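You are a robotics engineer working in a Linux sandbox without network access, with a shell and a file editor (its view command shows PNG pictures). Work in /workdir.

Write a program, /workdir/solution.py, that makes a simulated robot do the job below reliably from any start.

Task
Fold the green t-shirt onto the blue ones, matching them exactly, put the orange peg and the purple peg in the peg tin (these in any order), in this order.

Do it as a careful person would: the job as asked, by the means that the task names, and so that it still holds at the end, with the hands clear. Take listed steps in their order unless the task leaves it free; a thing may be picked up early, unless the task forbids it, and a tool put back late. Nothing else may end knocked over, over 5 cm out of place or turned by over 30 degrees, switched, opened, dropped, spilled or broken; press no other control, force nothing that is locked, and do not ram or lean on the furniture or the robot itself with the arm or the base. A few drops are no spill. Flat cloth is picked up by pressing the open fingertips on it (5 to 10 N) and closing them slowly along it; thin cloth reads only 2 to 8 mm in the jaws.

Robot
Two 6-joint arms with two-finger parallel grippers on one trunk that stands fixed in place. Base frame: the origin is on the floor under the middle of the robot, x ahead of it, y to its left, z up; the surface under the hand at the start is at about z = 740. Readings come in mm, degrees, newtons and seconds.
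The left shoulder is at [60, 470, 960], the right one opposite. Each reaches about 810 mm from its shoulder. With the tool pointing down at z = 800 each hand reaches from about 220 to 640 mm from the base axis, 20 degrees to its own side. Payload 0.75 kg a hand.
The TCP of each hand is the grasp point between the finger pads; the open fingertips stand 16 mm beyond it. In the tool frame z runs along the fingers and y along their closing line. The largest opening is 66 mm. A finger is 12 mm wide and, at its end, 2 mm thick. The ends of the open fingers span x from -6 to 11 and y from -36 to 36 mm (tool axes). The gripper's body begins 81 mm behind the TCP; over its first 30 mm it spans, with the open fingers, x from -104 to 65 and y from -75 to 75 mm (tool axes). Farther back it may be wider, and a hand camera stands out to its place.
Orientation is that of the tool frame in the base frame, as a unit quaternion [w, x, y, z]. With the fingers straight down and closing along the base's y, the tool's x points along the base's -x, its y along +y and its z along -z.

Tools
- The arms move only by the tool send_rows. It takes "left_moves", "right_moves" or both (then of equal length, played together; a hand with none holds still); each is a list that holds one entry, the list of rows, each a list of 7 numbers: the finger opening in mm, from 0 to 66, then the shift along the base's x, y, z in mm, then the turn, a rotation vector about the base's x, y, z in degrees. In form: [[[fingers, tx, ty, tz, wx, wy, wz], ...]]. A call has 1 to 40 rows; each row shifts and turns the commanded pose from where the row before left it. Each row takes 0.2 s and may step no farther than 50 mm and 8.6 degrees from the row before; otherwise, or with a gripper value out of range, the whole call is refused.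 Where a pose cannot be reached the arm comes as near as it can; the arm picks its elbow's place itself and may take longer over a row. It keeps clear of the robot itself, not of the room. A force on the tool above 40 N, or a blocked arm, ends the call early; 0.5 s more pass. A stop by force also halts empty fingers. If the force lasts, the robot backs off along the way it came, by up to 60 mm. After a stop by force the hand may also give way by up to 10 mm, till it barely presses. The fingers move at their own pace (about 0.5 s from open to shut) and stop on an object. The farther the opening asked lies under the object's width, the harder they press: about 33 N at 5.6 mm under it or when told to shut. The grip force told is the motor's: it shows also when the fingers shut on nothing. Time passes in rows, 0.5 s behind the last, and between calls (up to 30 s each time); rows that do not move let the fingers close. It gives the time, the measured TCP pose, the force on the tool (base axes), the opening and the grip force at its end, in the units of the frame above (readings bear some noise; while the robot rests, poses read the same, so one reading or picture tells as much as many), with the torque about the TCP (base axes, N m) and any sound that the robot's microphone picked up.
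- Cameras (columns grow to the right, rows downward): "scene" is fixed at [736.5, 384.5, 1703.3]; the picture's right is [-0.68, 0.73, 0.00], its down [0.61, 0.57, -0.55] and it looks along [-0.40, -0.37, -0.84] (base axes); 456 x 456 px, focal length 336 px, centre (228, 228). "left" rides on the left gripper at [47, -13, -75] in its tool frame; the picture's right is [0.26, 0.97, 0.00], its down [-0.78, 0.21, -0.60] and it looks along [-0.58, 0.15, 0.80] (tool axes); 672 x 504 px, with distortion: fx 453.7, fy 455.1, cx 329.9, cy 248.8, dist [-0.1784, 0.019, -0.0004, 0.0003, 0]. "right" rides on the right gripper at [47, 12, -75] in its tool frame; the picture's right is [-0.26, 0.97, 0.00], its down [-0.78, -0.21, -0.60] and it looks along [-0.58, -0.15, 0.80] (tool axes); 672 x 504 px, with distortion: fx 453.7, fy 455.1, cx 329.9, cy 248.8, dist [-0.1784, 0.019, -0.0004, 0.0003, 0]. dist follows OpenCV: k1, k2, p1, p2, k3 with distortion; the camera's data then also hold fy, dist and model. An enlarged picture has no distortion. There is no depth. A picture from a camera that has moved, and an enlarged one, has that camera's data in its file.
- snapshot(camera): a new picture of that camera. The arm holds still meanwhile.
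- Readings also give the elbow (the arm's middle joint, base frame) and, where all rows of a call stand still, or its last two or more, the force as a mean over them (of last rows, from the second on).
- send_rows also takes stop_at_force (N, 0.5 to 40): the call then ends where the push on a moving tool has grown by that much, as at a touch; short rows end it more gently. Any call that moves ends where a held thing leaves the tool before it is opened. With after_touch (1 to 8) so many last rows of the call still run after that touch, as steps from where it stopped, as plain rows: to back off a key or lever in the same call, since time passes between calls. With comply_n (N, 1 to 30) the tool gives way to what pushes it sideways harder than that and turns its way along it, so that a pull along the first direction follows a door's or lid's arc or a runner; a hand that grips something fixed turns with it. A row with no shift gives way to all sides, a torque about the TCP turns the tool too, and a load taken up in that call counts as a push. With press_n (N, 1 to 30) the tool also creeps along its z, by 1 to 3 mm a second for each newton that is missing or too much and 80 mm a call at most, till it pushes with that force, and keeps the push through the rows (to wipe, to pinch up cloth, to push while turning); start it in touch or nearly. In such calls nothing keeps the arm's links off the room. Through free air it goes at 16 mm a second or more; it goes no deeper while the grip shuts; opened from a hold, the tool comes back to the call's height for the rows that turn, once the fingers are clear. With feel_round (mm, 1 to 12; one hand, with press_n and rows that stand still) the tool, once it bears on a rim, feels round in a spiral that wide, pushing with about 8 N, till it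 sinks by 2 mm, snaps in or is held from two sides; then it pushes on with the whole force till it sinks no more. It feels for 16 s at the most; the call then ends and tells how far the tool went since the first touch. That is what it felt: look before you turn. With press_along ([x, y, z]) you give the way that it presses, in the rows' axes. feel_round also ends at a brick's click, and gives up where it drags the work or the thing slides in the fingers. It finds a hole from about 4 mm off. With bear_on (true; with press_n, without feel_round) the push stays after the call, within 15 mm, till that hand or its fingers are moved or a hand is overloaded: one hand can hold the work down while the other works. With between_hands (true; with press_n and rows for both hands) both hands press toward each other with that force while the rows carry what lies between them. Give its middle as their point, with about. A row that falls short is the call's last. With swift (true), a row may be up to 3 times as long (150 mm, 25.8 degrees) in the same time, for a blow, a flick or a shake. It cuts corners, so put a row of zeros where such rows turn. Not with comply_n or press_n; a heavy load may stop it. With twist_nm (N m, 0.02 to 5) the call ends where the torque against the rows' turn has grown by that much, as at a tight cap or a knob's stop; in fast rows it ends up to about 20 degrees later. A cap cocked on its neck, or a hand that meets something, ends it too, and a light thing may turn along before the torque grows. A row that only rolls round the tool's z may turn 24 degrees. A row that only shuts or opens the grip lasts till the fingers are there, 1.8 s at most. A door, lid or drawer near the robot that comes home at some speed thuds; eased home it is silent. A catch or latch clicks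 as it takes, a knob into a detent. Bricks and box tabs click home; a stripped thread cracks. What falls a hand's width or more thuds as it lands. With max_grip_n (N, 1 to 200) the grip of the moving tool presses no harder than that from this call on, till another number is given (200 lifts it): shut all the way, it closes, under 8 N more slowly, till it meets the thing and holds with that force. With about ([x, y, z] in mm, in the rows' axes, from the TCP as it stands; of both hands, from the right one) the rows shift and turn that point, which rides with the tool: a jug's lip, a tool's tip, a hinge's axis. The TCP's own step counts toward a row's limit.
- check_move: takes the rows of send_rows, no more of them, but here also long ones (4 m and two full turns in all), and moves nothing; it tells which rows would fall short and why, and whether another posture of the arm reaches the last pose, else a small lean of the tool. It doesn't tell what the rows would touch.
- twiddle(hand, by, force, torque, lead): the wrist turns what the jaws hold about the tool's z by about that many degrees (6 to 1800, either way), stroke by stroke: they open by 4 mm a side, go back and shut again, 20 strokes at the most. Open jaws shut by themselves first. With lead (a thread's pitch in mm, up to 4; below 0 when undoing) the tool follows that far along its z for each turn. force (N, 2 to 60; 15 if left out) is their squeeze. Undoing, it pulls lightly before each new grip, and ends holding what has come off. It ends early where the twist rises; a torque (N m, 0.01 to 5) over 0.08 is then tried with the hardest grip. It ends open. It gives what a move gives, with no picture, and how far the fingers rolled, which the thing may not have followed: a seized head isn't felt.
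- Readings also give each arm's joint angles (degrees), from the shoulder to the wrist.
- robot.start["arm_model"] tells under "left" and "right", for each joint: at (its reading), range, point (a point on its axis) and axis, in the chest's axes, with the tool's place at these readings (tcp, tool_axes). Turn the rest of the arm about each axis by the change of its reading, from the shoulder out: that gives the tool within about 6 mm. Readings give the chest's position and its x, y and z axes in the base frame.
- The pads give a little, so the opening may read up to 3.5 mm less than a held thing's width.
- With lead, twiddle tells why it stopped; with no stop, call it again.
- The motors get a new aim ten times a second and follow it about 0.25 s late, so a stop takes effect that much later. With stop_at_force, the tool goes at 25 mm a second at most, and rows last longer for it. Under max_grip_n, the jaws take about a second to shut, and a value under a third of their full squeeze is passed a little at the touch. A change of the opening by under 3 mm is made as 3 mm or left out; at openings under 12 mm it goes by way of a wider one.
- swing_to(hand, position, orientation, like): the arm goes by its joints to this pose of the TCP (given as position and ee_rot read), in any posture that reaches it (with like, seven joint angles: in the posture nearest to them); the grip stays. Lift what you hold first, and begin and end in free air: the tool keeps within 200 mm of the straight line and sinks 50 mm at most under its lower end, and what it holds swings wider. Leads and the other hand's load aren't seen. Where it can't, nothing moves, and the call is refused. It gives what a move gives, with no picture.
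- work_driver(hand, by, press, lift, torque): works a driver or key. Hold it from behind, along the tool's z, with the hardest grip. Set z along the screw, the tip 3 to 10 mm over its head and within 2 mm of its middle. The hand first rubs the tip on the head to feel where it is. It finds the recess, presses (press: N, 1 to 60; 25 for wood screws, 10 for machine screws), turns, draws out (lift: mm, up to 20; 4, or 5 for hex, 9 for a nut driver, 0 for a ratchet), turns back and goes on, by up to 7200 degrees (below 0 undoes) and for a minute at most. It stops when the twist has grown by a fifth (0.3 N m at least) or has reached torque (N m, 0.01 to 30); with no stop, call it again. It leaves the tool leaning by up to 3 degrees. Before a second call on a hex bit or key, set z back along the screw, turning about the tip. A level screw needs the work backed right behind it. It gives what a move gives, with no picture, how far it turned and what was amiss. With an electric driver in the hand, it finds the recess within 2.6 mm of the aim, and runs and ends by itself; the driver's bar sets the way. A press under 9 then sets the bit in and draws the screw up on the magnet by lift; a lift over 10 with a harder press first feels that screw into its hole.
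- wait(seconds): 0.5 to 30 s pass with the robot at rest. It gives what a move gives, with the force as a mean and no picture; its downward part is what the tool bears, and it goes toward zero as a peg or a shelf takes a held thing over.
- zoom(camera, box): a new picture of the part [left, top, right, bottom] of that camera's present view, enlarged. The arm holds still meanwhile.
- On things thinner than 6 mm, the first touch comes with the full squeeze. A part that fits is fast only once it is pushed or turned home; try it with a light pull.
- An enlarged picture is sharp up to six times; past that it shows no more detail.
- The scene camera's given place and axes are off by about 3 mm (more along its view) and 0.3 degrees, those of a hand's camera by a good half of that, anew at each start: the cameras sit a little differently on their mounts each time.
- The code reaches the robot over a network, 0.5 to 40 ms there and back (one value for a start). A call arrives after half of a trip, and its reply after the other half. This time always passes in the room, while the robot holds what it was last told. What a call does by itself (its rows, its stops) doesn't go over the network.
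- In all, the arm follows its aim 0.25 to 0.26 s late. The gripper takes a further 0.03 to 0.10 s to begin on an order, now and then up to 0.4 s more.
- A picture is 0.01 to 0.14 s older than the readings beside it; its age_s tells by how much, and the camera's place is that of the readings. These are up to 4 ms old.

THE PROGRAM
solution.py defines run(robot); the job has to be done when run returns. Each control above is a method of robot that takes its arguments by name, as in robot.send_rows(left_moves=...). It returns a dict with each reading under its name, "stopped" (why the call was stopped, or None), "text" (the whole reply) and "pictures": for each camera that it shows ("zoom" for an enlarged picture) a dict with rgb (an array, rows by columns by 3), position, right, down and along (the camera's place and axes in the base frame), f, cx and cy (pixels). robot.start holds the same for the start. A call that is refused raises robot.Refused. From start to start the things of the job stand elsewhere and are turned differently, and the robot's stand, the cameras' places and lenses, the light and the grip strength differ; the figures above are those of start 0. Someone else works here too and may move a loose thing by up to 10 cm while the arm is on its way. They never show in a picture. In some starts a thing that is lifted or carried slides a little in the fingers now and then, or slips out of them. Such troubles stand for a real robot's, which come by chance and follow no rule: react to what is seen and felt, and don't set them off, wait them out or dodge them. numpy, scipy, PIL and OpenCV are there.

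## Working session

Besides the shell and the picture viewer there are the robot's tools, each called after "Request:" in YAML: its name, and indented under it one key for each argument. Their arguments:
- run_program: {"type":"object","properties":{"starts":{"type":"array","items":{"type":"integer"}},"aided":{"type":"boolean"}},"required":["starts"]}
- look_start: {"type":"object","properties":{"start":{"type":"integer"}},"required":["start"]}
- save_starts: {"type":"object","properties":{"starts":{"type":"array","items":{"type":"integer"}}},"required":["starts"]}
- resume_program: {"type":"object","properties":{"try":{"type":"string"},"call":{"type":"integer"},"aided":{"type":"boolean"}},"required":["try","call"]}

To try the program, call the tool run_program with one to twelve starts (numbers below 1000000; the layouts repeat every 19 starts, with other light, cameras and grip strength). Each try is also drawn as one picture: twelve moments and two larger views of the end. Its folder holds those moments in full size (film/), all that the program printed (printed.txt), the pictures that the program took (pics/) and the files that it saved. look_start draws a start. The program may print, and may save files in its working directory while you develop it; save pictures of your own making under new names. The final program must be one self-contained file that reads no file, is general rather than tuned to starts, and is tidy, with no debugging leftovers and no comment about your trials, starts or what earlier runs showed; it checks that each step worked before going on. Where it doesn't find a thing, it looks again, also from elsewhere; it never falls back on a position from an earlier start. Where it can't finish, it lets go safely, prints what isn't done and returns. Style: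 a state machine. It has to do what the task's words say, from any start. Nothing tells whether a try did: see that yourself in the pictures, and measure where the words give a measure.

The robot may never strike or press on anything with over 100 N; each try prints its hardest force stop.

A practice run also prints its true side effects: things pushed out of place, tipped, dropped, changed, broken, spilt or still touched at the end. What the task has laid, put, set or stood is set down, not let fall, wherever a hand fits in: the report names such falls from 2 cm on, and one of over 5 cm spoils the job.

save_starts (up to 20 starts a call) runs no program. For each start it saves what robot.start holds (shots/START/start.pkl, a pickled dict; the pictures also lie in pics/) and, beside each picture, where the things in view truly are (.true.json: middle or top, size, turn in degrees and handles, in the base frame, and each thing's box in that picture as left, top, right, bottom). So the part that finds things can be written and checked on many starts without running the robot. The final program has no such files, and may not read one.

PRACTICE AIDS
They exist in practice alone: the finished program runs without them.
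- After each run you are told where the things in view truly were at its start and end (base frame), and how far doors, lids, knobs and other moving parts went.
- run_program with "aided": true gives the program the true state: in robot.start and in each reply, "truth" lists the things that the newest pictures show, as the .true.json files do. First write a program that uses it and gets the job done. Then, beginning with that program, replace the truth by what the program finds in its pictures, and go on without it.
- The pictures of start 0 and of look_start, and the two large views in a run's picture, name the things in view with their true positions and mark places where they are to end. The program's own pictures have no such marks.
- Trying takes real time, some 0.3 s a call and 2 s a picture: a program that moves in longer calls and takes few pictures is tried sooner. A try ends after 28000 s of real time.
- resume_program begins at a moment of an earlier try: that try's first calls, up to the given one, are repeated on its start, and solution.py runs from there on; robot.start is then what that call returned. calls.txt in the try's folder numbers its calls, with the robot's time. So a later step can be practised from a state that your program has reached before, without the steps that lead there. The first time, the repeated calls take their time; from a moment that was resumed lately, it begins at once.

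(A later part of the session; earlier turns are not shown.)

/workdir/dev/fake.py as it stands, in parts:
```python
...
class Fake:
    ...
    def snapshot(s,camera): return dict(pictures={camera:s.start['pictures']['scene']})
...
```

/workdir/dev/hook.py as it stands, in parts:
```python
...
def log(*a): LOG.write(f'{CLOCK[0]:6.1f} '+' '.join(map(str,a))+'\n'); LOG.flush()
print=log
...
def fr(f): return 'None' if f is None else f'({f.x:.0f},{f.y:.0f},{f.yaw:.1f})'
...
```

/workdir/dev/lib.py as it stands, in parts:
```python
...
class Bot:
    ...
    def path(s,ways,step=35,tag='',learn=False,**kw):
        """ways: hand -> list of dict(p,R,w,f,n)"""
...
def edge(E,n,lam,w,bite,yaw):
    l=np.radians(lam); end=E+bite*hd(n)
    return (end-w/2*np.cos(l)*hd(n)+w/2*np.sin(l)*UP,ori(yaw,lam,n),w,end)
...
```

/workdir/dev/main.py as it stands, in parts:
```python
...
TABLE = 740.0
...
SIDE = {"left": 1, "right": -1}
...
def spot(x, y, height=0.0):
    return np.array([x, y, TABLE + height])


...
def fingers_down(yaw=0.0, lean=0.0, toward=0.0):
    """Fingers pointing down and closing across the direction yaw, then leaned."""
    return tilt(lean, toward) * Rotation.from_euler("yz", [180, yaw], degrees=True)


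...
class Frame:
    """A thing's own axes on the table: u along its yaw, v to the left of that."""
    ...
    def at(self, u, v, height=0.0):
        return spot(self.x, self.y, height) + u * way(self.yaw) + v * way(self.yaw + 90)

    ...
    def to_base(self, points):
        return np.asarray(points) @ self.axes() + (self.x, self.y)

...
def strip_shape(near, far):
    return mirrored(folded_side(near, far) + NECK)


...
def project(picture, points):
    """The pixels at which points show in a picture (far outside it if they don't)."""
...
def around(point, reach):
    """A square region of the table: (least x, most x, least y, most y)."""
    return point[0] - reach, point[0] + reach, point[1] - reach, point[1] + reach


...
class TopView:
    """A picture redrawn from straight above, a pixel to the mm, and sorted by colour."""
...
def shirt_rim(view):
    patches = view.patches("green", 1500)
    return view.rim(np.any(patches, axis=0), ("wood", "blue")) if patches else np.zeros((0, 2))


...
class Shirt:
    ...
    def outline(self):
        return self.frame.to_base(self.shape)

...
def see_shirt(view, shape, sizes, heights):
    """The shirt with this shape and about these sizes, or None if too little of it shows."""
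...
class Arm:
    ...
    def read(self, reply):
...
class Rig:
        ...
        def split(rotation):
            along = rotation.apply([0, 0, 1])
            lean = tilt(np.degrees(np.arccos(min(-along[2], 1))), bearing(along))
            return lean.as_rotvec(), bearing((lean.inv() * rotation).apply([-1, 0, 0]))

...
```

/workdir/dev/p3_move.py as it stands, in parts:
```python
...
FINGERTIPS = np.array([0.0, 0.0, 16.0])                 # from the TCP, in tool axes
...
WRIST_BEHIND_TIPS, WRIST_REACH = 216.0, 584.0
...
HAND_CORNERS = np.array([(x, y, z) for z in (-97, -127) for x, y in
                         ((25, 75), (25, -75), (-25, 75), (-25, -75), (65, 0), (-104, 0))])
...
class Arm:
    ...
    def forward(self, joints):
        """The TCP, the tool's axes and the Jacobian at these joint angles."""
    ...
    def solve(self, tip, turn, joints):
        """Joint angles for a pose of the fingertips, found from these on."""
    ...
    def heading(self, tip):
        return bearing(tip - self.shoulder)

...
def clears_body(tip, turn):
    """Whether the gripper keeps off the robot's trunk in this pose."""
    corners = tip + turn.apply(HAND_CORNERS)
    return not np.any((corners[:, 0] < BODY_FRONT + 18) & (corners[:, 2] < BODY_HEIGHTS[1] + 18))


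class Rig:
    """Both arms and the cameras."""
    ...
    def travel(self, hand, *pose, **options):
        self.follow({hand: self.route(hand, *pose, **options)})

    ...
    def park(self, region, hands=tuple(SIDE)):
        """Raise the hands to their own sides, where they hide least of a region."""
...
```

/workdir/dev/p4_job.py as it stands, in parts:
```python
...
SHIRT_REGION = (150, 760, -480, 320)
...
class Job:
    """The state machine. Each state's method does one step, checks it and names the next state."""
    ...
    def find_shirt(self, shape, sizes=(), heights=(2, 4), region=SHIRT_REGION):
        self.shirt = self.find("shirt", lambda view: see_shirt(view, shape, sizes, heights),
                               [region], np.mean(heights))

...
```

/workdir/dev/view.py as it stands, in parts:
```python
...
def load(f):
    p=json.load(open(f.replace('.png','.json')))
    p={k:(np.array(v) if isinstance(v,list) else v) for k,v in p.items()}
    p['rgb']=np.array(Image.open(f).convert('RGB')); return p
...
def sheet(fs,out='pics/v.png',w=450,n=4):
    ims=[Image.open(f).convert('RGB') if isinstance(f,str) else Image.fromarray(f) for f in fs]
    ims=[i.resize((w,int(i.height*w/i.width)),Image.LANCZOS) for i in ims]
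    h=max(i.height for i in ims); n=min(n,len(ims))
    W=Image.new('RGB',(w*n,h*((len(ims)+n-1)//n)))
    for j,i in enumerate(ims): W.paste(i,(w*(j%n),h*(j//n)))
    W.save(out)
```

```bash
cd /workdir; cat dev/view.py; for s in 172 175 176 180; do grep -n "snapshot" runs/027_start$s/calls.txt | cut -c1-100 | tail -4; done
```

```text
import numpy as np, cv2, json, glob, sys, pickle
from PIL import Image
def load(f):
    p=json.load(open(f.replace('.png','.json')))
    p={k:(np.array(v) if isinstance(v,list) else v) for k,v in p.items()}
    p['rgb']=np.array(Image.open(f).convert('RGB')); return p
def proj(p,X):
    d=np.asarray(X,float)-p['position']
    z=d@p['along']; x=d@p['right']/z; y=d@p['down']/z
    if p.get('dist') is not None:
        k1,k2,p1,p2,k3=p['dist']; r2=x*x+y*y; g=1+k1*r2+k2*r2**2+k3*r2**3
        x,y=x*g+2*p1*x*y+p2*(r2+2*x*x),y*g+p1*(r2+2*y*y)+2*p2*x*y
    return np.stack([p['cx']+p['f']*x,p['cy']+p.get('fy',p['f'])*y],-1)
def ray(p,uv,z):
    d=p['along']+p['right']*(uv[0]-p['cx'])/p['f']+p['down']*(uv[1]-p['cy'])/p.get('fy',p['f'])
    return p['position']+d*(z-p['position'][2])/d[2]
def top(p,x0,x1,y0,y1,z=743,s=1.5,grid=50):
    xs=np.arange(x1,x0,-1/s); ys=np.arange(y1,y0,-1/s)
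    X=np.stack(np.meshgrid(xs,ys,indexing='ij'),-1); X=np.concatenate([X,np.full(X.shape[:2]+(1,),z)],-1)
    uv=(proj(p,X)-0.5).astype(np.float32)
    im=cv2.remap(p['rgb'],uv[...,0],uv[...,1],cv2.INTER_CUBIC)
    if grid:
        for x in range(int(np.ceil(x0/grid))*grid,int(x1),grid):
            r=int((x1-x)*s); im[r,::4]=255; cv2.putText(im,str(x),(0,r),0,0.4,(0,0,0),1)
        for y in range(int(np.ceil(y0/grid))*grid,int(y1),grid):
            c=min(int((y1-y)*s),im.shape[1]-1); im[::4,c]=255; cv2.putText(im,str(y),(c,12),0,0.4,(0,0,0),1)
    return im
def sheet(fs,out='pics/v.png',w=450,n=4):
    ims=[Image.open(f).convert('RGB') if isinstance(f,str) else Image.fromarray(f) for f in fs]
    ims=[i.resize((w,int(i.height*w/i.width)),Image.LANCZOS) for i in ims]
    h=max(i.height for i in ims); n=min(n,len(ims))
    W=Image.new('RGB',(w*n,h*((len(ims)+n-1)//n)))
    for j,i in enumerate(ims): W.paste(i,(w*(j%n),h*(j//n)))
    W.save(out)
62:62 103.3 s snapshot
69:69 116.6 s snapshot
86:86 149.2 s snapshot
99:99 169.9 s snapshot
45:45 72.6 s snapshot
52:52 85.8 s snapshot
76:76 137.2 s snapshot
89:89 158.8 s snapshot
62:62 95.1 s snapshot
69:69 108.1 s snapshot
86:86 144.2 s snapshot
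99:99 166.4 s snapshot
45:45 70.1 s snapshot
52:52 83.2 s snapshot
68:68 115.7 s snapshot
81:81 141.2 s snapshot
```

```bash
cd /workdir; python3 - <<'E'
import sys,glob,re; sys.path.insert(0,'dev')
from view import *
fs=[]
for s in (172,175,176,180):
    d=f'runs/027_start{s}'
    P=sorted(glob.glob(d+'/pics/*_right.png'))
    print(P)
    fs+= [P[-4],P[-3]]
    fs+=[glob.glob(d+'/top_*falling.png')[0],glob.glob(d+'/top_*halved.png')[0]]
sheet(fs,w=420,n=4)
E
```

```text
['runs/027_start172/pics/000_right.png', 'runs/027_start172/pics/044_right.png', 'runs/027_start172/pics/069_right.png', 'runs/027_start172/pics/108_right.png', 'runs/027_start172/pics/124_right.png']
['runs/027_start175/pics/000_right.png', 'runs/027_start175/pics/022_right.png', 'runs/027_start175/pics/048_right.png', 'runs/027_start175/pics/096_right.png', 'runs/027_start175/pics/112_right.png']
['runs/027_start176/pics/000_right.png', 'runs/027_start176/pics/042_right.png', 'runs/027_start176/pics/068_right.png', 'runs/027_start176/pics/106_right.png', 'runs/027_start176/pics/122_right.png']
['runs/027_start180/pics/000_right.png', 'runs/027_start180/pics/022_right.png', 'runs/027_start180/pics/047_right.png', 'runs/027_start180/pics/086_right.png', 'runs/027_start180/pics/101_right.png']
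```

View /workdir/pics/v.png

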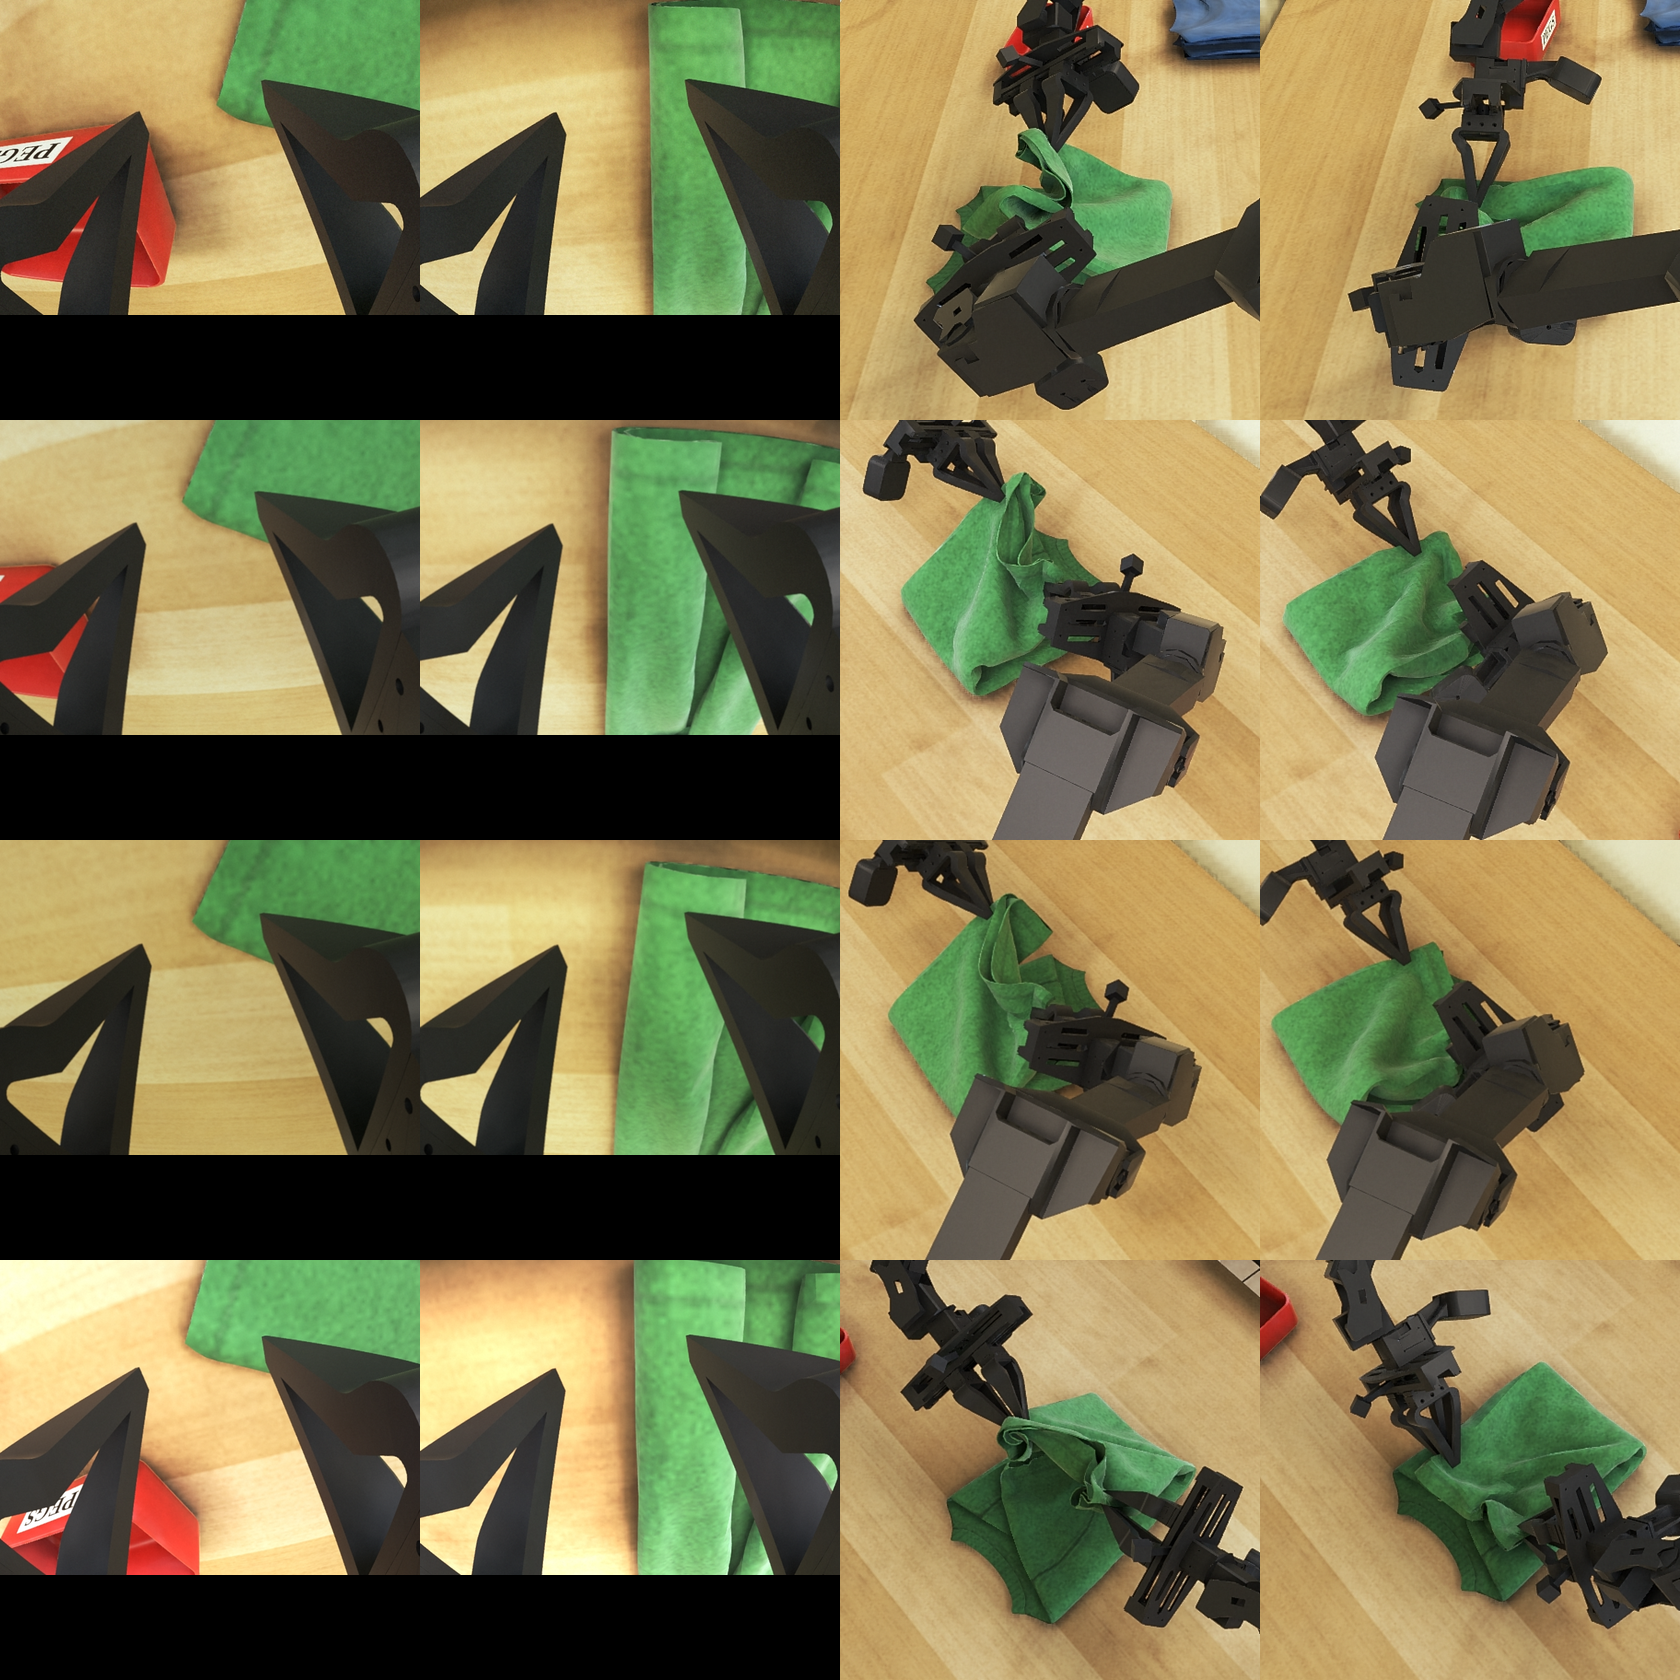

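```bash
cd /workdir; python3 - <<'E'
import sys,glob,re; sys.path.insert(0,'dev')
from view import *
fs=[]
for s in (172,175,176,180):
    d=f'runs/027_start{s}'
    P=sorted(glob.glob(d+'/pics/*_left.png'))
    fs+= [P[-1]]
    p=load(P[-1]); print(p['position'],p['along'],p['down'])
sheet(fs,w=400,n=4)
E
```

```text
[570.7 151.3 903.5] [-0.4317 -0.6264 -0.6491] [-0.5984  0.7373 -0.3136]
[565.9 118.8 909.3] [-0.3948 -0.6535 -0.6457] [-0.5984  0.7163 -0.3591]
[564.8 144.1 906.7] [-0.4092 -0.6418 -0.6485] [-0.6164  0.7185 -0.3221]
[562.9 125.3 908.6] [-0.385  -0.6621 -0.6429] [-0.6278  0.6986 -0.3434]
```

View /workdir/pics/v.png

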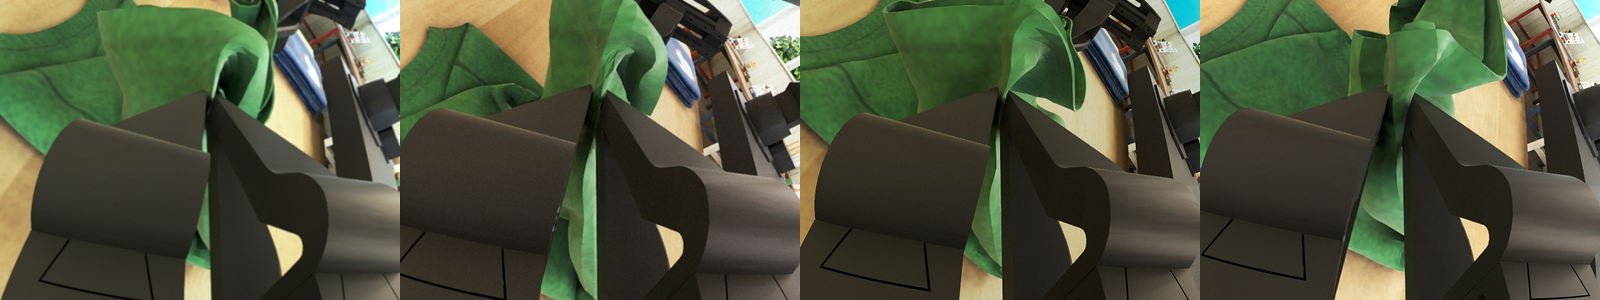

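```bash
cd /workdir
python3 - <<'E'
import sys,glob,re,ast; sys.path.insert(0,'dev')
from view import *
from main import *
fs=[]
for s in (172,191,210,175,194,213,176,195,214,180,199,218):
    d=f'runs/027_start{s}'; L=open(d+'/log.txt').read()
    p=load(sorted(glob.glob(d+'/pics/*_left.png'))[-1])
    m=re.findall(r'SEE strip \((.*?)\) \[(.*?)\]',L)[-1]; fr=Frame(*map(float,m[0].split(','))); n,_,f=map(float,m[1].split())
    v=TopView(p,around(fr.at(400,0),140),6); im=v.rgb.copy()
    out=fr.to_base(strip_shape(n,f)); cv2.polylines(im,[np.int32((out-v.corner)[:,::-1])],True,(255,255,255),1)
    q=np.int32(shirt_rim(v)-v.corner); im[q[:,0],q[:,1]]=(255,0,255)
    neck=ast.literal_eval(re.search(r'NOTE falling.*neck (\[.*?\])',L).group(1)); cv2.circle(im,tuple(int(a) for a in (np.array(neck[:2])-v.corner)[::-1]),3,(255,0,0),-1)
    fs.append(im[::-1,::-1].copy())
sheet(fs,w=280,n=6)
E
```

```text
(no output)
```

View /workdir/pics/v.png

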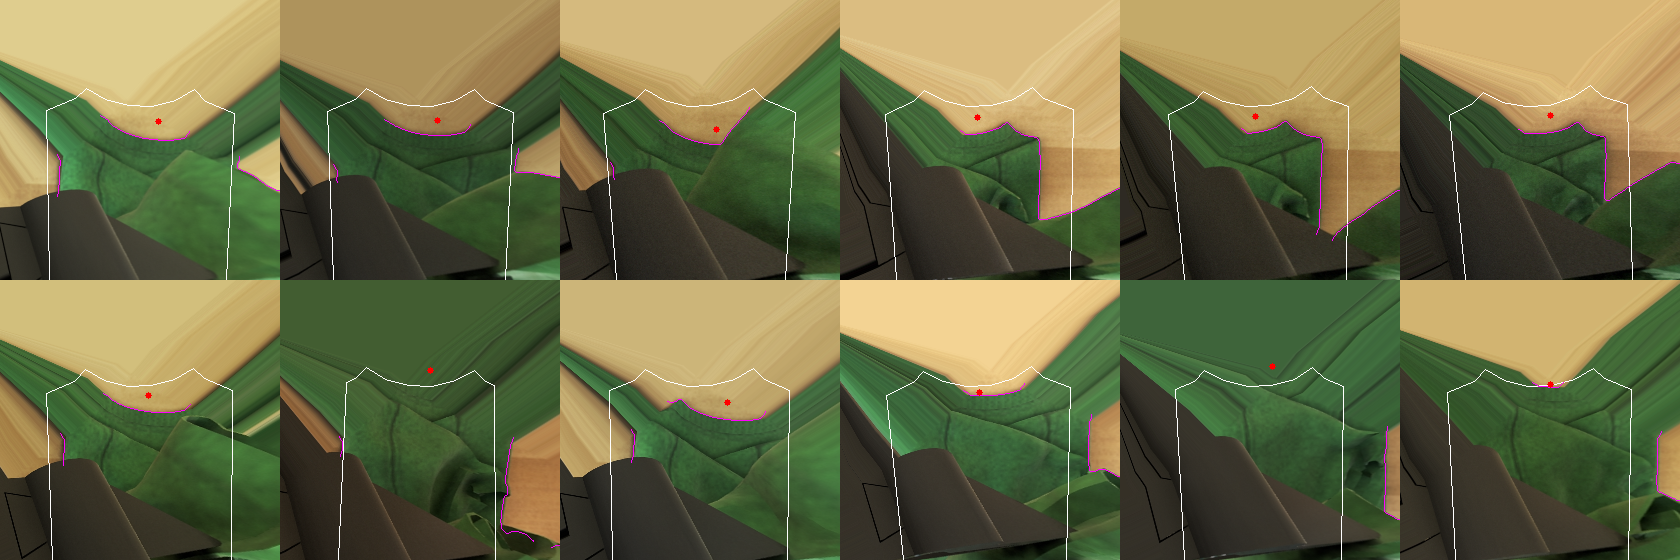

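```bash
cd /workdir; cat > dev/probe.py <<'E'

import pickle, traceback
def probe_poses(rig, hand, shirt, rng):
    arm, s = rig.arm[hand], SIDE[hand]
    out = shirt.outline(); pts = np.concatenate([np.linspace(a, b, max(int(np.linalg.norm(b-a)/10),1), endpoint=False) for a, b in zip(out, np.roll(out, -1, 0))])
    pts = np.c_[pts, np.full(len(pts), TABLE)]
    poses = []
    while len(poses) < 16:
        tip = spot(rng.uniform(300, 600), s*rng.uniform(-60, 480), rng.choice([90, 130, 200, 280]))
        hd = arm.heading(tip)
        turn = fingers_down(hd + rng.uniform(-140, 140), rng.choice([0, 20, 35, 50, 70]), hd + rng.uniform(-100, 100))
        wrist = tip - turn.apply([0, 0, WRIST_BEHIND_TIPS])
        if not 330 < np.linalg.norm(wrist - arm.shoulder) < 575 or not clears_body(tip, turn) or wrist[0] < 260: continue
        if (tip + turn.apply(HAND_CORNERS))[:, 2].min() < TABLE + 80: continue
        j = arm.solve(tip, turn, arm.joints); t, ax, _ = arm.forward(j)
        if np.linalg.norm(t + ax @ FINGERTIPS - tip) > 1 or abs(j[4]) > 45: continue
        m = np.array([1, s, 1]) * -1 * np.array([-1, 1, -1])
        cam = dict(position=tip + turn.apply(np.array([47, -13*s, -75]) - FINGERTIPS), right=turn.apply([.26*s, .97, 0]), down=turn.apply([-.78, .21*s, -.6]), along=turn.apply([-.58, .15*s, .8]), f=454, cx=330, cy=249)
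        uv = project(cam, pts); ok = (uv[:, 0] > 0) & (uv[:, 0] < 672) & (uv[:, 1] > 0) & (uv[:, 1] < 230)
        if ok.sum() < 14 or np.linalg.eigvalsh(np.cov(pts[ok, :2].T))[0] < 200: continue
        poses.append((j, tip, turn))
    poses.sort(key=lambda p: p[0][5])
    return poses

def run(robot):
    rig = Rig(robot); job = Job(robot); rig = job.rig; data = []
    try:
        job.find_shirt(open_shape)
        for hand in SIDE:
            for j, tip, turn in probe_poses(rig, hand, job.shirt, np.random.default_rng(1)):
                rig.travel(hand, tip, turn, 66, height=150)
                r = robot.snapshot(camera=hand); a = rig.arm[hand]
                data.append(dict(hand=hand, joints=a.joints, raw=r.get(hand + "_joint angles"), tip=a.tip, turn=a.turn, slack=a.slack, pic=r["pictures"][hand]))
            rig.park(SHIRT_REGION)
    except Exception:
        print(traceback.format_exc()[-500:])
    f = job.shirt.frame
    pickle.dump(dict(data=data, start=robot.start, shirt=(f.x, f.y, f.yaw)), open("probe.pkl", "wb"))
E
cat dev/fake.py | head -70; python3 - <<'E'
import pickle,glob
s=pickle.load(open(sorted(glob.glob('/workdir/shots/*/start.pkl'))[0],'rb'))
print(s['arm_model']['right'])
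E
```

```text
"""offline kinematic dry run: python3 dev/fake.py LAYOUT  (ideal arm, pictures are the start's)"""
import sys,os,pickle,builtins,copy
k=int(sys.argv[1]); d=f'/tmp/x_start{k}'; os.makedirs(d,exist_ok=True); os.chdir(d); os.system('rm -f top_* mark_*')
exec(open('/workdir/solution.py').read())
class Fake:
    class Refused(Exception): pass
    def __init__(s):
        s.start=pickle.load(open(f'/workdir/shots/{k%19}/start.pkl','rb')); s.r=dict(s.start); s.k={h:Arm(h,s.start) for h in SIDE}; s.worst=0
    def send_rows(s,**kw):
        for h in SIDE:
            for r in kw.get(h+'_moves',[[]])[0]:
                assert np.linalg.norm(r[1:4])<=50 and np.linalg.norm(r[4:])<=8.6 and 0<=r[0]<=66,r
            if h+'_moves' in kw:
                a=JOB[0].rig.arm[h]; p,R,_=a.forward(a.aim_joints); q=Rotation.from_matrix(R).as_quat(); n=len(kw[h+'_moves'][0])
                s.r[h+'_position']=list(p); s.r[h+'_ee_rot']=[q[3],*q[:3]]; j=np.zeros(7); j[JOINTS]=a.aim_joints; s.r[h+'_joint angles']=list(j)
                s.r[h+'_width']=max(a.opening,15 if 'peg' in caller()+sys._getframe(3).f_code.co_name+sys._getframe(4).f_code.co_name+sys._getframe(5).f_code.co_name+sys._getframe(6).f_code.co_name else 3)
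        s.r['clock']+=.2*n+.5; return dict(s.r)
    def zoom(s,**kw): return dict(pictures=dict(zoom=s.start['pictures']['scene']))
    def snapshot(s,camera): return dict(pictures={camera:s.start['pictures']['scene']})
_row=Arm.row
def row(s,tip,turn,o):
    q0=s.aim_joints.copy(); r=_row(s,tip,turn,o); p,R,_=s.forward(s.aim_joints); e=np.linalg.norm(p+R@FINGERTIPS-tip); er=np.degrees((Rotation.from_matrix(R)*s.within_reach(tip,turn)[1].inv()).magnitude())
    c=tip+Rotation.from_matrix(R).apply(HAND_CORNERS); hit=((c[:,0]<190)&(c[:,2]<848)).any() or c[:,2].min()<748
    if e>2 or er>3 or hit or np.abs(s.aim_joints-q0).max()>26: log('   !!',s.hand,tip,s.aim_joints,f'e={e:.0f} er={er:.0f} dq={np.abs(s.aim_joints-q0).max():.0f} hit={hit} low={c[:,2].min():.0f}')
    return r
Arm.row=row
Job.note=lambda s,n:None
_fs=Job.find_shirt
def fs(s,shape,sizes=(),heights=0,region=SHIRT_REGION):
    if not sizes: _fs(s,shape); s.shirt.frame=Frame(s.shirt.frame.x,s.shirt.frame.y,s.shirt.frame.yaw) if not s.pull_needed().any() else s.shirt.frame.shifted(s.pull_needed()); return
    s.rig.lastp=s.rig.arm['right'].aim; s.rig.park(region); f=s.shirt.frame; s.shirt=Shirt(f if shape is not packet_shape else Frame(*s.packet_place[:2],s.pile.yaw),shape(*sizes),1)
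Job.find_shirt=fs
Job.room_for=lambda s,p:100
see_edge=lambda *a:0.
see_shift=lambda v,r,o:np.zeros(3)
if len(sys.argv)>2: FIRST[0]=State[sys.argv[2]]
run(Fake())
{'at': [-0.12, 17.16, 0.0, 80.35, 0.05, 83.35, -0.22], 'range': [[-175.0, 175.0], [-104.0, 70.0], [0.0, 0.0], [2.0, 178.0], [-175.0, 175.0], [-105.0, 126.0], [-175.0, 175.0]], 'point': [[60.0, -470.0, -48.1], [60.0, -470.0, 0.0], [60.0, -470.0, 0.0], [205.4, -470.3, 269.1], [403.7, -470.7, 242.9], [502.8, -470.9, 229.9], [501.3, -470.8, 125.2]], 'axis': [[0.0, 0.0, 1.0], [0.0021, 1.0, 0.0], [0.0, 0.0, 0.0], [0.0021, 1.0, 0.0], [0.9914, -0.0021, -0.1307], [0.0022, 1.0, 0.0008], [-0.015, 0.0008, -0.9999]], 'slides': [False, False, False, False, False, False, False], 'tcp': [499.9, -470.8, 30.2], 'tool_axes': [[-0.9999, -0.0009, 0.0142], [-0.0008, 1.0, 0.0009], [-0.0142, 0.0008, -0.9999]]}
```

```bash
cd /workdir; sed -i '/m = np.array(\[1, s, 1\])/d' dev/probe.py; cat dev/main.py dev/probe.py > solution.py; cd /tmp; python3 - <<'E'
import sys,pickle,time; sys.path.insert(0,'/workdir')
from solution import *
class R: start=pickle.load(open('/workdir/shots/1/start.pkl','rb'))
rig=Rig(R); sh=see_shirt(TopView(R.start['pictures']['scene'],SHIRT_REGION,3),open_shape,(),(2,4)); t=time.time()
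for h in SIDE:
    for j,tip,turn in probe_poses(rig,h,sh,np.random.default_rng(1)): print(h,np.round(j),np.round(tip))
print(time.time()-t)
E
```

```text
left [   9.  -12.  123.   51.   37. -172.] [ 445.  304. 1020.]
left [  48.   43.   73.    4.   29. -131.] [481. -16. 830.]
left [  51.   32.   94.   45.   41. -112.] [313.  -2. 830.]
left [ 24.  41.  85.  68.  41. -99.] [538. 112. 830.]
left [ 37.  11. 114.   1.  35. -92.] [407. 207. 870.]
left [ 33.  15. 118.  27.  41. -92.] [353. 204. 830.]
left [ 35.  26.  98.   5.  36. -60.] [467. 169. 830.]
left [ 40.   8. 125.  50.  29. -48.] [324. 140. 870.]
left [ 28.  38.  99. -51. -35. -30.] [555.  92. 870.]
left [ 46.  16. 112.  44.  30. -12.] [337.  75. 870.]
left [ 42.   2. 116. -39.  45.  13.] [431. 263. 940.]
left [49. 31. 96. 69. 40. 13.] [323. -29. 870.]
left [23. 26. 95. 41. 41. 21.] [504. 178. 870.]
left [ 12.   7. 100.  50.  45.  62.] [ 526.  252. 1020.]
left [ 18.  -1. 103.   9.  44. 116.] [ 501.  304. 1020.]
left [ 53.  16. 122. -60.  24. 146.] [383. 167. 830.]
right [  37.   16.  122.   59.   31. -172.] [ 340. -141.  830.]
right [  33.   16.  122.   60.   24. -146.] [ 383. -167.  830.]
right [ -18.   24.  119.   81.   44. -144.] [ 514. -461.  830.]
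right [  42.   34.   91.   67.   25. -141.] [455.  -3. 870.]
right [ -11.   32.  104.   75.   43. -123.] [ 581. -427.  830.]
right [  24.   -1.  103.   -9.   44. -116.] [ 501. -304. 1020.]
right [ 52.  10. 115. -11.  36. -94.] [ 340. -149.  870.]
right [ -7.  11. 119.  49.  40. -82.] [ 482. -415.  870.]
right [ 43.  34.  90.  52.  11. -74.] [500. -22. 870.]
right [ 43.  26.  95. -41.  41. -21.] [ 504. -178.  870.]
right [ 16.   2. 116.  39.  45. -13.] [ 431. -263.  940.]
right [39. 39. 72. 28. 42. -6.] [499. -27. 870.]
right [ 44. -10. 121.  47.  32.   4.] [ 310. -110. 1020.]
right [38. 26. 98. -5. 36. 60.] [ 467. -169.  830.]
right [ 52.  15. 118. -27.  41.  92.] [ 353. -204.  830.]
right [ 37.  11. 114.  -1.  35.  92.] [ 407. -207.  870.]
0.6788725852966309
```

```bash
cd /workdir; sed -i 's/or abs(j\[4\]) > 45: continue/or abs(j[3]) > 75 or not 15 < j[4] < 110 or abs(j[5]) > 160: continue/' dev/probe.py; cat dev/main.py dev/probe.py > solution.py
```

```text
(no output)
```

Request:
run_program:
  starts: [172,175,176,180,191,174]
  aided: true

```text
start 172: the program ran to its end; ended at 114 s after 69 calls; force stops 0; side effects: none; picture: runs/028_start172/film.png
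truly, at the start (base frame, mm): green t-shirt middle [424.0, -20.0, 742.0], its own corners (two of the hem, then the upper outer ends) [[193.0, -187.0, 742.0], [193.0, 146.0, 742.0], [539.0, 232.0, 743.0], [538.0, -272.0, 743.0]], the middle of its top edge [627.0, -20.0, 742.0], 100% lying open; orange peg middle [334.0, 308.0, 748.0], turned -90.0 degrees; wash tin top [569.0, -369.0, 744.0], turned -101.0 degrees; purple peg middle [605.0, 288.0, 748.0], turned -101.0 degrees; folded blue t-shirt middle [307.0, -436.0, 771.0], turned -89.0 degrees; folded blue t-shirt middle [305.0, -433.0, 750.0], turned -91.0 degrees; peg tin middle [569.0, -369.0, 762.0], turned -101.0 degrees
truly, at the end (base frame, mm): green t-shirt middle [424.0, -20.0, 742.0], its own corners (two of the hem, then the upper outer ends) [[193.0, -187.0, 742.0], [193.0, 146.0, 742.0], [539.0, 232.0, 743.0], [538.0, -272.0, 743.0]], the middle of its top edge [627.0, -20.0, 742.0], 100% lying open; orange peg middle [334.0, 308.0, 748.0], turned -90.0 degrees; wash tin top [569.0, -369.0, 744.0], turned -101.0 degrees; purple peg middle [605.0, 288.0, 748.0], turned -101.0 degrees; folded blue t-shirt middle [307.0, -436.0, 771.0], turned -89.0 degrees; folded blue t-shirt middle [305.0, -433.0, 750.0], turned -91.0 degrees; peg tin middle [569.0, -369.0, 762.0], turned -101.0 degrees

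start 175: the program ran to its end; ended at 102 s after 68 calls; force stops 0; side effects: none; picture: runs/028_start175/film.png
truly, at the start (base frame, mm): green t-shirt middle [463.0, -70.0, 742.0], its own corners (two of the hem, then the upper outer ends) [[231.0, -237.0, 742.0], [232.0, 96.0, 742.0], [578.0, 182.0, 743.0], [578.0, -323.0, 743.0]], the middle of its top edge [666.0, -70.0, 742.0], 100% lying open; orange peg middle [350.0, 393.0, 748.0], turned -53.0 degrees; wash tin top [620.0, -400.0, 744.0], turned -95.0 degrees; purple peg middle [288.0, 246.0, 748.0], turned 154.0 degrees
truly, at the end (base frame, mm): green t-shirt middle [463.0, -70.0, 742.0], its own corners (two of the hem, then the upper outer ends) [[231.0, -237.0, 742.0], [232.0, 96.0, 742.0], [578.0, 182.0, 743.0], [578.0, -323.0, 743.0]], the middle of its top edge [666.0, -70.0, 742.0], 100% lying open; orange peg middle [350.0, 393.0, 748.0], turned -53.0 degrees; wash tin top [620.0, -400.0, 744.0], turned -95.0 degrees; purple peg middle [288.0, 246.0, 748.0], turned 154.0 degrees; folded blue t-shirt middle [359.0, -481.0, 771.0], turned -87.0 degrees

start 176: the program ran to its end; ended at 103 s after 68 calls; force stops 0; side effects: none; picture: runs/028_start176/film.png
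truly, at the start (base frame, mm): green t-shirt middle [413.0, -120.0, 742.0], its own corners (two of the hem, then the upper outer ends) [[181.0, -287.0, 742.0], [182.0, 46.0, 742.0], [528.0, 132.0, 743.0], [528.0, -373.0, 743.0]], the middle of its top edge [616.0, -120.0, 742.0], 100% lying open; orange peg middle [336.0, 382.0, 748.0], turned -137.0 degrees; wash tin top [509.0, -520.0, 744.0], turned -89.0 degrees; purple peg middle [229.0, 132.0, 748.0], turned -179.0 degrees; folded blue t-shirt middle [299.0, -535.0, 771.0], turned -96.0 degrees; folded blue t-shirt middle [297.0, -537.0, 750.0], turned -98.0 degrees; peg tin middle [509.0, -520.0, 762.0], turned -89.0 degrees
truly, at the end (base frame, mm): green t-shirt middle [413.0, -120.0, 742.0], its own corners (two of the hem, then the upper outer ends) [[181.0, -287.0, 742.0], [182.0, 46.0, 742.0], [528.0, 132.0, 743.0], [528.0, -373.0, 743.0]], the middle of its top edge [616.0, -120.0, 742.0], 100% lying open; orange peg middle [336.0, 382.0, 748.0], turned -137.0 degrees; wash tin top [509.0, -520.0, 744.0], turned -89.0 degrees; purple peg middle [229.0, 132.0, 748.0], turned -179.0 degrees; folded blue t-shirt middle [299.0, -535.0, 771.0], turned -96.0 degrees; folded blue t-shirt middle [297.0, -537.0, 750.0], turned -98.0 degrees; peg tin middle [509.0, -520.0, 762.0], turned -89.0 degrees

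start 180: the program ran to its end; ended at 99 s after 68 calls; force stops 0; side effects: none; picture: runs/028_start180/film.png
truly, at the start (base frame, mm): green t-shirt middle [440.0, -43.0, 742.0], its own corners (two of the hem, then the upper outer ends) [[214.0, -217.0, 742.0], [203.0, 116.0, 742.0], [547.0, 213.0, 743.0], [562.0, -291.0, 742.0]], the middle of its top edge [643.0, -36.0, 742.0], 100% lying open; orange peg middle [298.0, 201.0, 748.0], turned 174.0 degrees; wash tin top [655.0, -368.0, 744.0], turned -78.0 degrees; purple peg middle [581.0, 346.0, 748.0], turned 45.0 degrees; folded blue t-shirt middle [343.0, -493.0, 771.0], turned -91.0 degrees
truly, at the end (base frame, mm): green t-shirt middle [440.0, -43.0, 742.0], its own corners (two of the hem, then the upper outer ends) [[214.0, -217.0, 742.0], [203.0, 116.0, 742.0], [547.0, 213.0, 743.0], [562.0, -291.0, 742.0]], the middle of its top edge [643.0, -36.0, 742.0], 100% lying open; orange peg middle [298.0, 201.0, 748.0], turned 174.0 degrees; wash tin top [655.0, -368.0, 744.0], turned -78.0 degrees; purple peg middle [581.0, 346.0, 748.0], turned 45.0 degrees; folded blue t-shirt middle [343.0, -493.0, 771.0], turned -91.0 degrees; folded blue t-shirt middle [341.0, -492.0, 750.0], turned -94.0 degrees; peg tin middle [655.0, -368.0, 762.0], turned -78.0 degrees

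start 191: the program ran to its end; ended at 104 s after 68 calls; force stops 0; side effects: none; picture: runs/028_start191/film.png
truly, at the start (base frame, mm): green t-shirt middle [424.0, -20.0, 742.0], its own corners (two of the hem, then the upper outer ends) [[193.0, -187.0, 742.0], [193.0, 146.0, 742.0], [539.0, 232.0, 743.0], [538.0, -272.0, 743.0]], the middle of its top edge [627.0, -20.0, 742.0], 100% lying open; orange peg middle [334.0, 308.0, 748.0], turned -90.0 degrees; wash tin top [569.0, -369.0, 744.0], turned -101.0 degrees; purple peg middle [605.0, 288.0, 748.0], turned -101.0 degrees; folded blue t-shirt middle [307.0, -436.0, 771.0], turned -89.0 degrees; folded blue t-shirt middle [305.0, -433.0, 750.0], turned -91.0 degrees; peg tin middle [569.0, -369.0, 762.0], turned -101.0 degrees
truly, at the end (base frame, mm): green t-shirt middle [424.0, -20.0, 742.0], its own corners (two of the hem, then the upper outer ends) [[193.0, -187.0, 742.0], [193.0, 146.0, 742.0], [539.0, 232.0, 743.0], [538.0, -272.0, 743.0]], the middle of its top edge [627.0, -20.0, 742.0], 100% lying open; orange peg middle [334.0, 308.0, 748.0], turned -90.0 degrees; wash tin top [569.0, -369.0, 744.0], turned -101.0 degrees; purple peg middle [605.0, 288.0, 748.0], turned -101.0 degrees; peg tin middle [569.0, -369.0, 762.0], turned -101.0 degrees; folded blue t-shirt middle [307.0, -436.0, 771.0], turned -89.0 degrees; folded blue t-shirt middle [305.0, -433.0, 750.0], turned -91.0 degrees

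start 174: the program ran to its end; ended at 97 s after 68 calls; force stops 0; side effects: none; picture: runs/028_start174/film.png
truly, at the start (base frame, mm): green t-shirt middle [417.0, -95.0, 742.0], its own corners (two of the hem, then the upper outer ends) [[182.0, -257.0, 742.0], [189.0, 76.0, 742.0], [537.0, 155.0, 743.0], [527.0, -350.0, 743.0]], the middle of its top edge [620.0, -99.0, 742.0], 100% lying open; orange peg middle [329.0, 299.0, 748.0], turned -3.0 degrees; wash tin top [598.0, -514.0, 744.0], turned -73.0 degrees; purple peg middle [210.0, 186.0, 748.0], turned -177.0 degrees
truly, at the end (base frame, mm): green t-shirt middle [417.0, -95.0, 742.0], its own corners (two of the hem, then the upper outer ends) [[182.0, -257.0, 742.0], [189.0, 76.0, 742.0], [537.0, 155.0, 743.0], [527.0, -350.0, 743.0]], the middle of its top edge [620.0, -99.0, 742.0], 100% lying open; orange peg middle [329.0, 299.0, 748.0], turned -3.0 degrees; wash tin top [598.0, -514.0, 744.0], turned -73.0 degrees; purple peg middle [210.0, 186.0, 748.0], turned -177.0 degrees; folded blue t-shirt middle [308.0, -574.0, 771.0], turned -90.0 degrees; folded blue t-shirt middle [306.0, -572.0, 750.0], turned -93.0 degrees; peg tin middle [598.0, -514.0, 762.0], turned -73.0 degrees
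```

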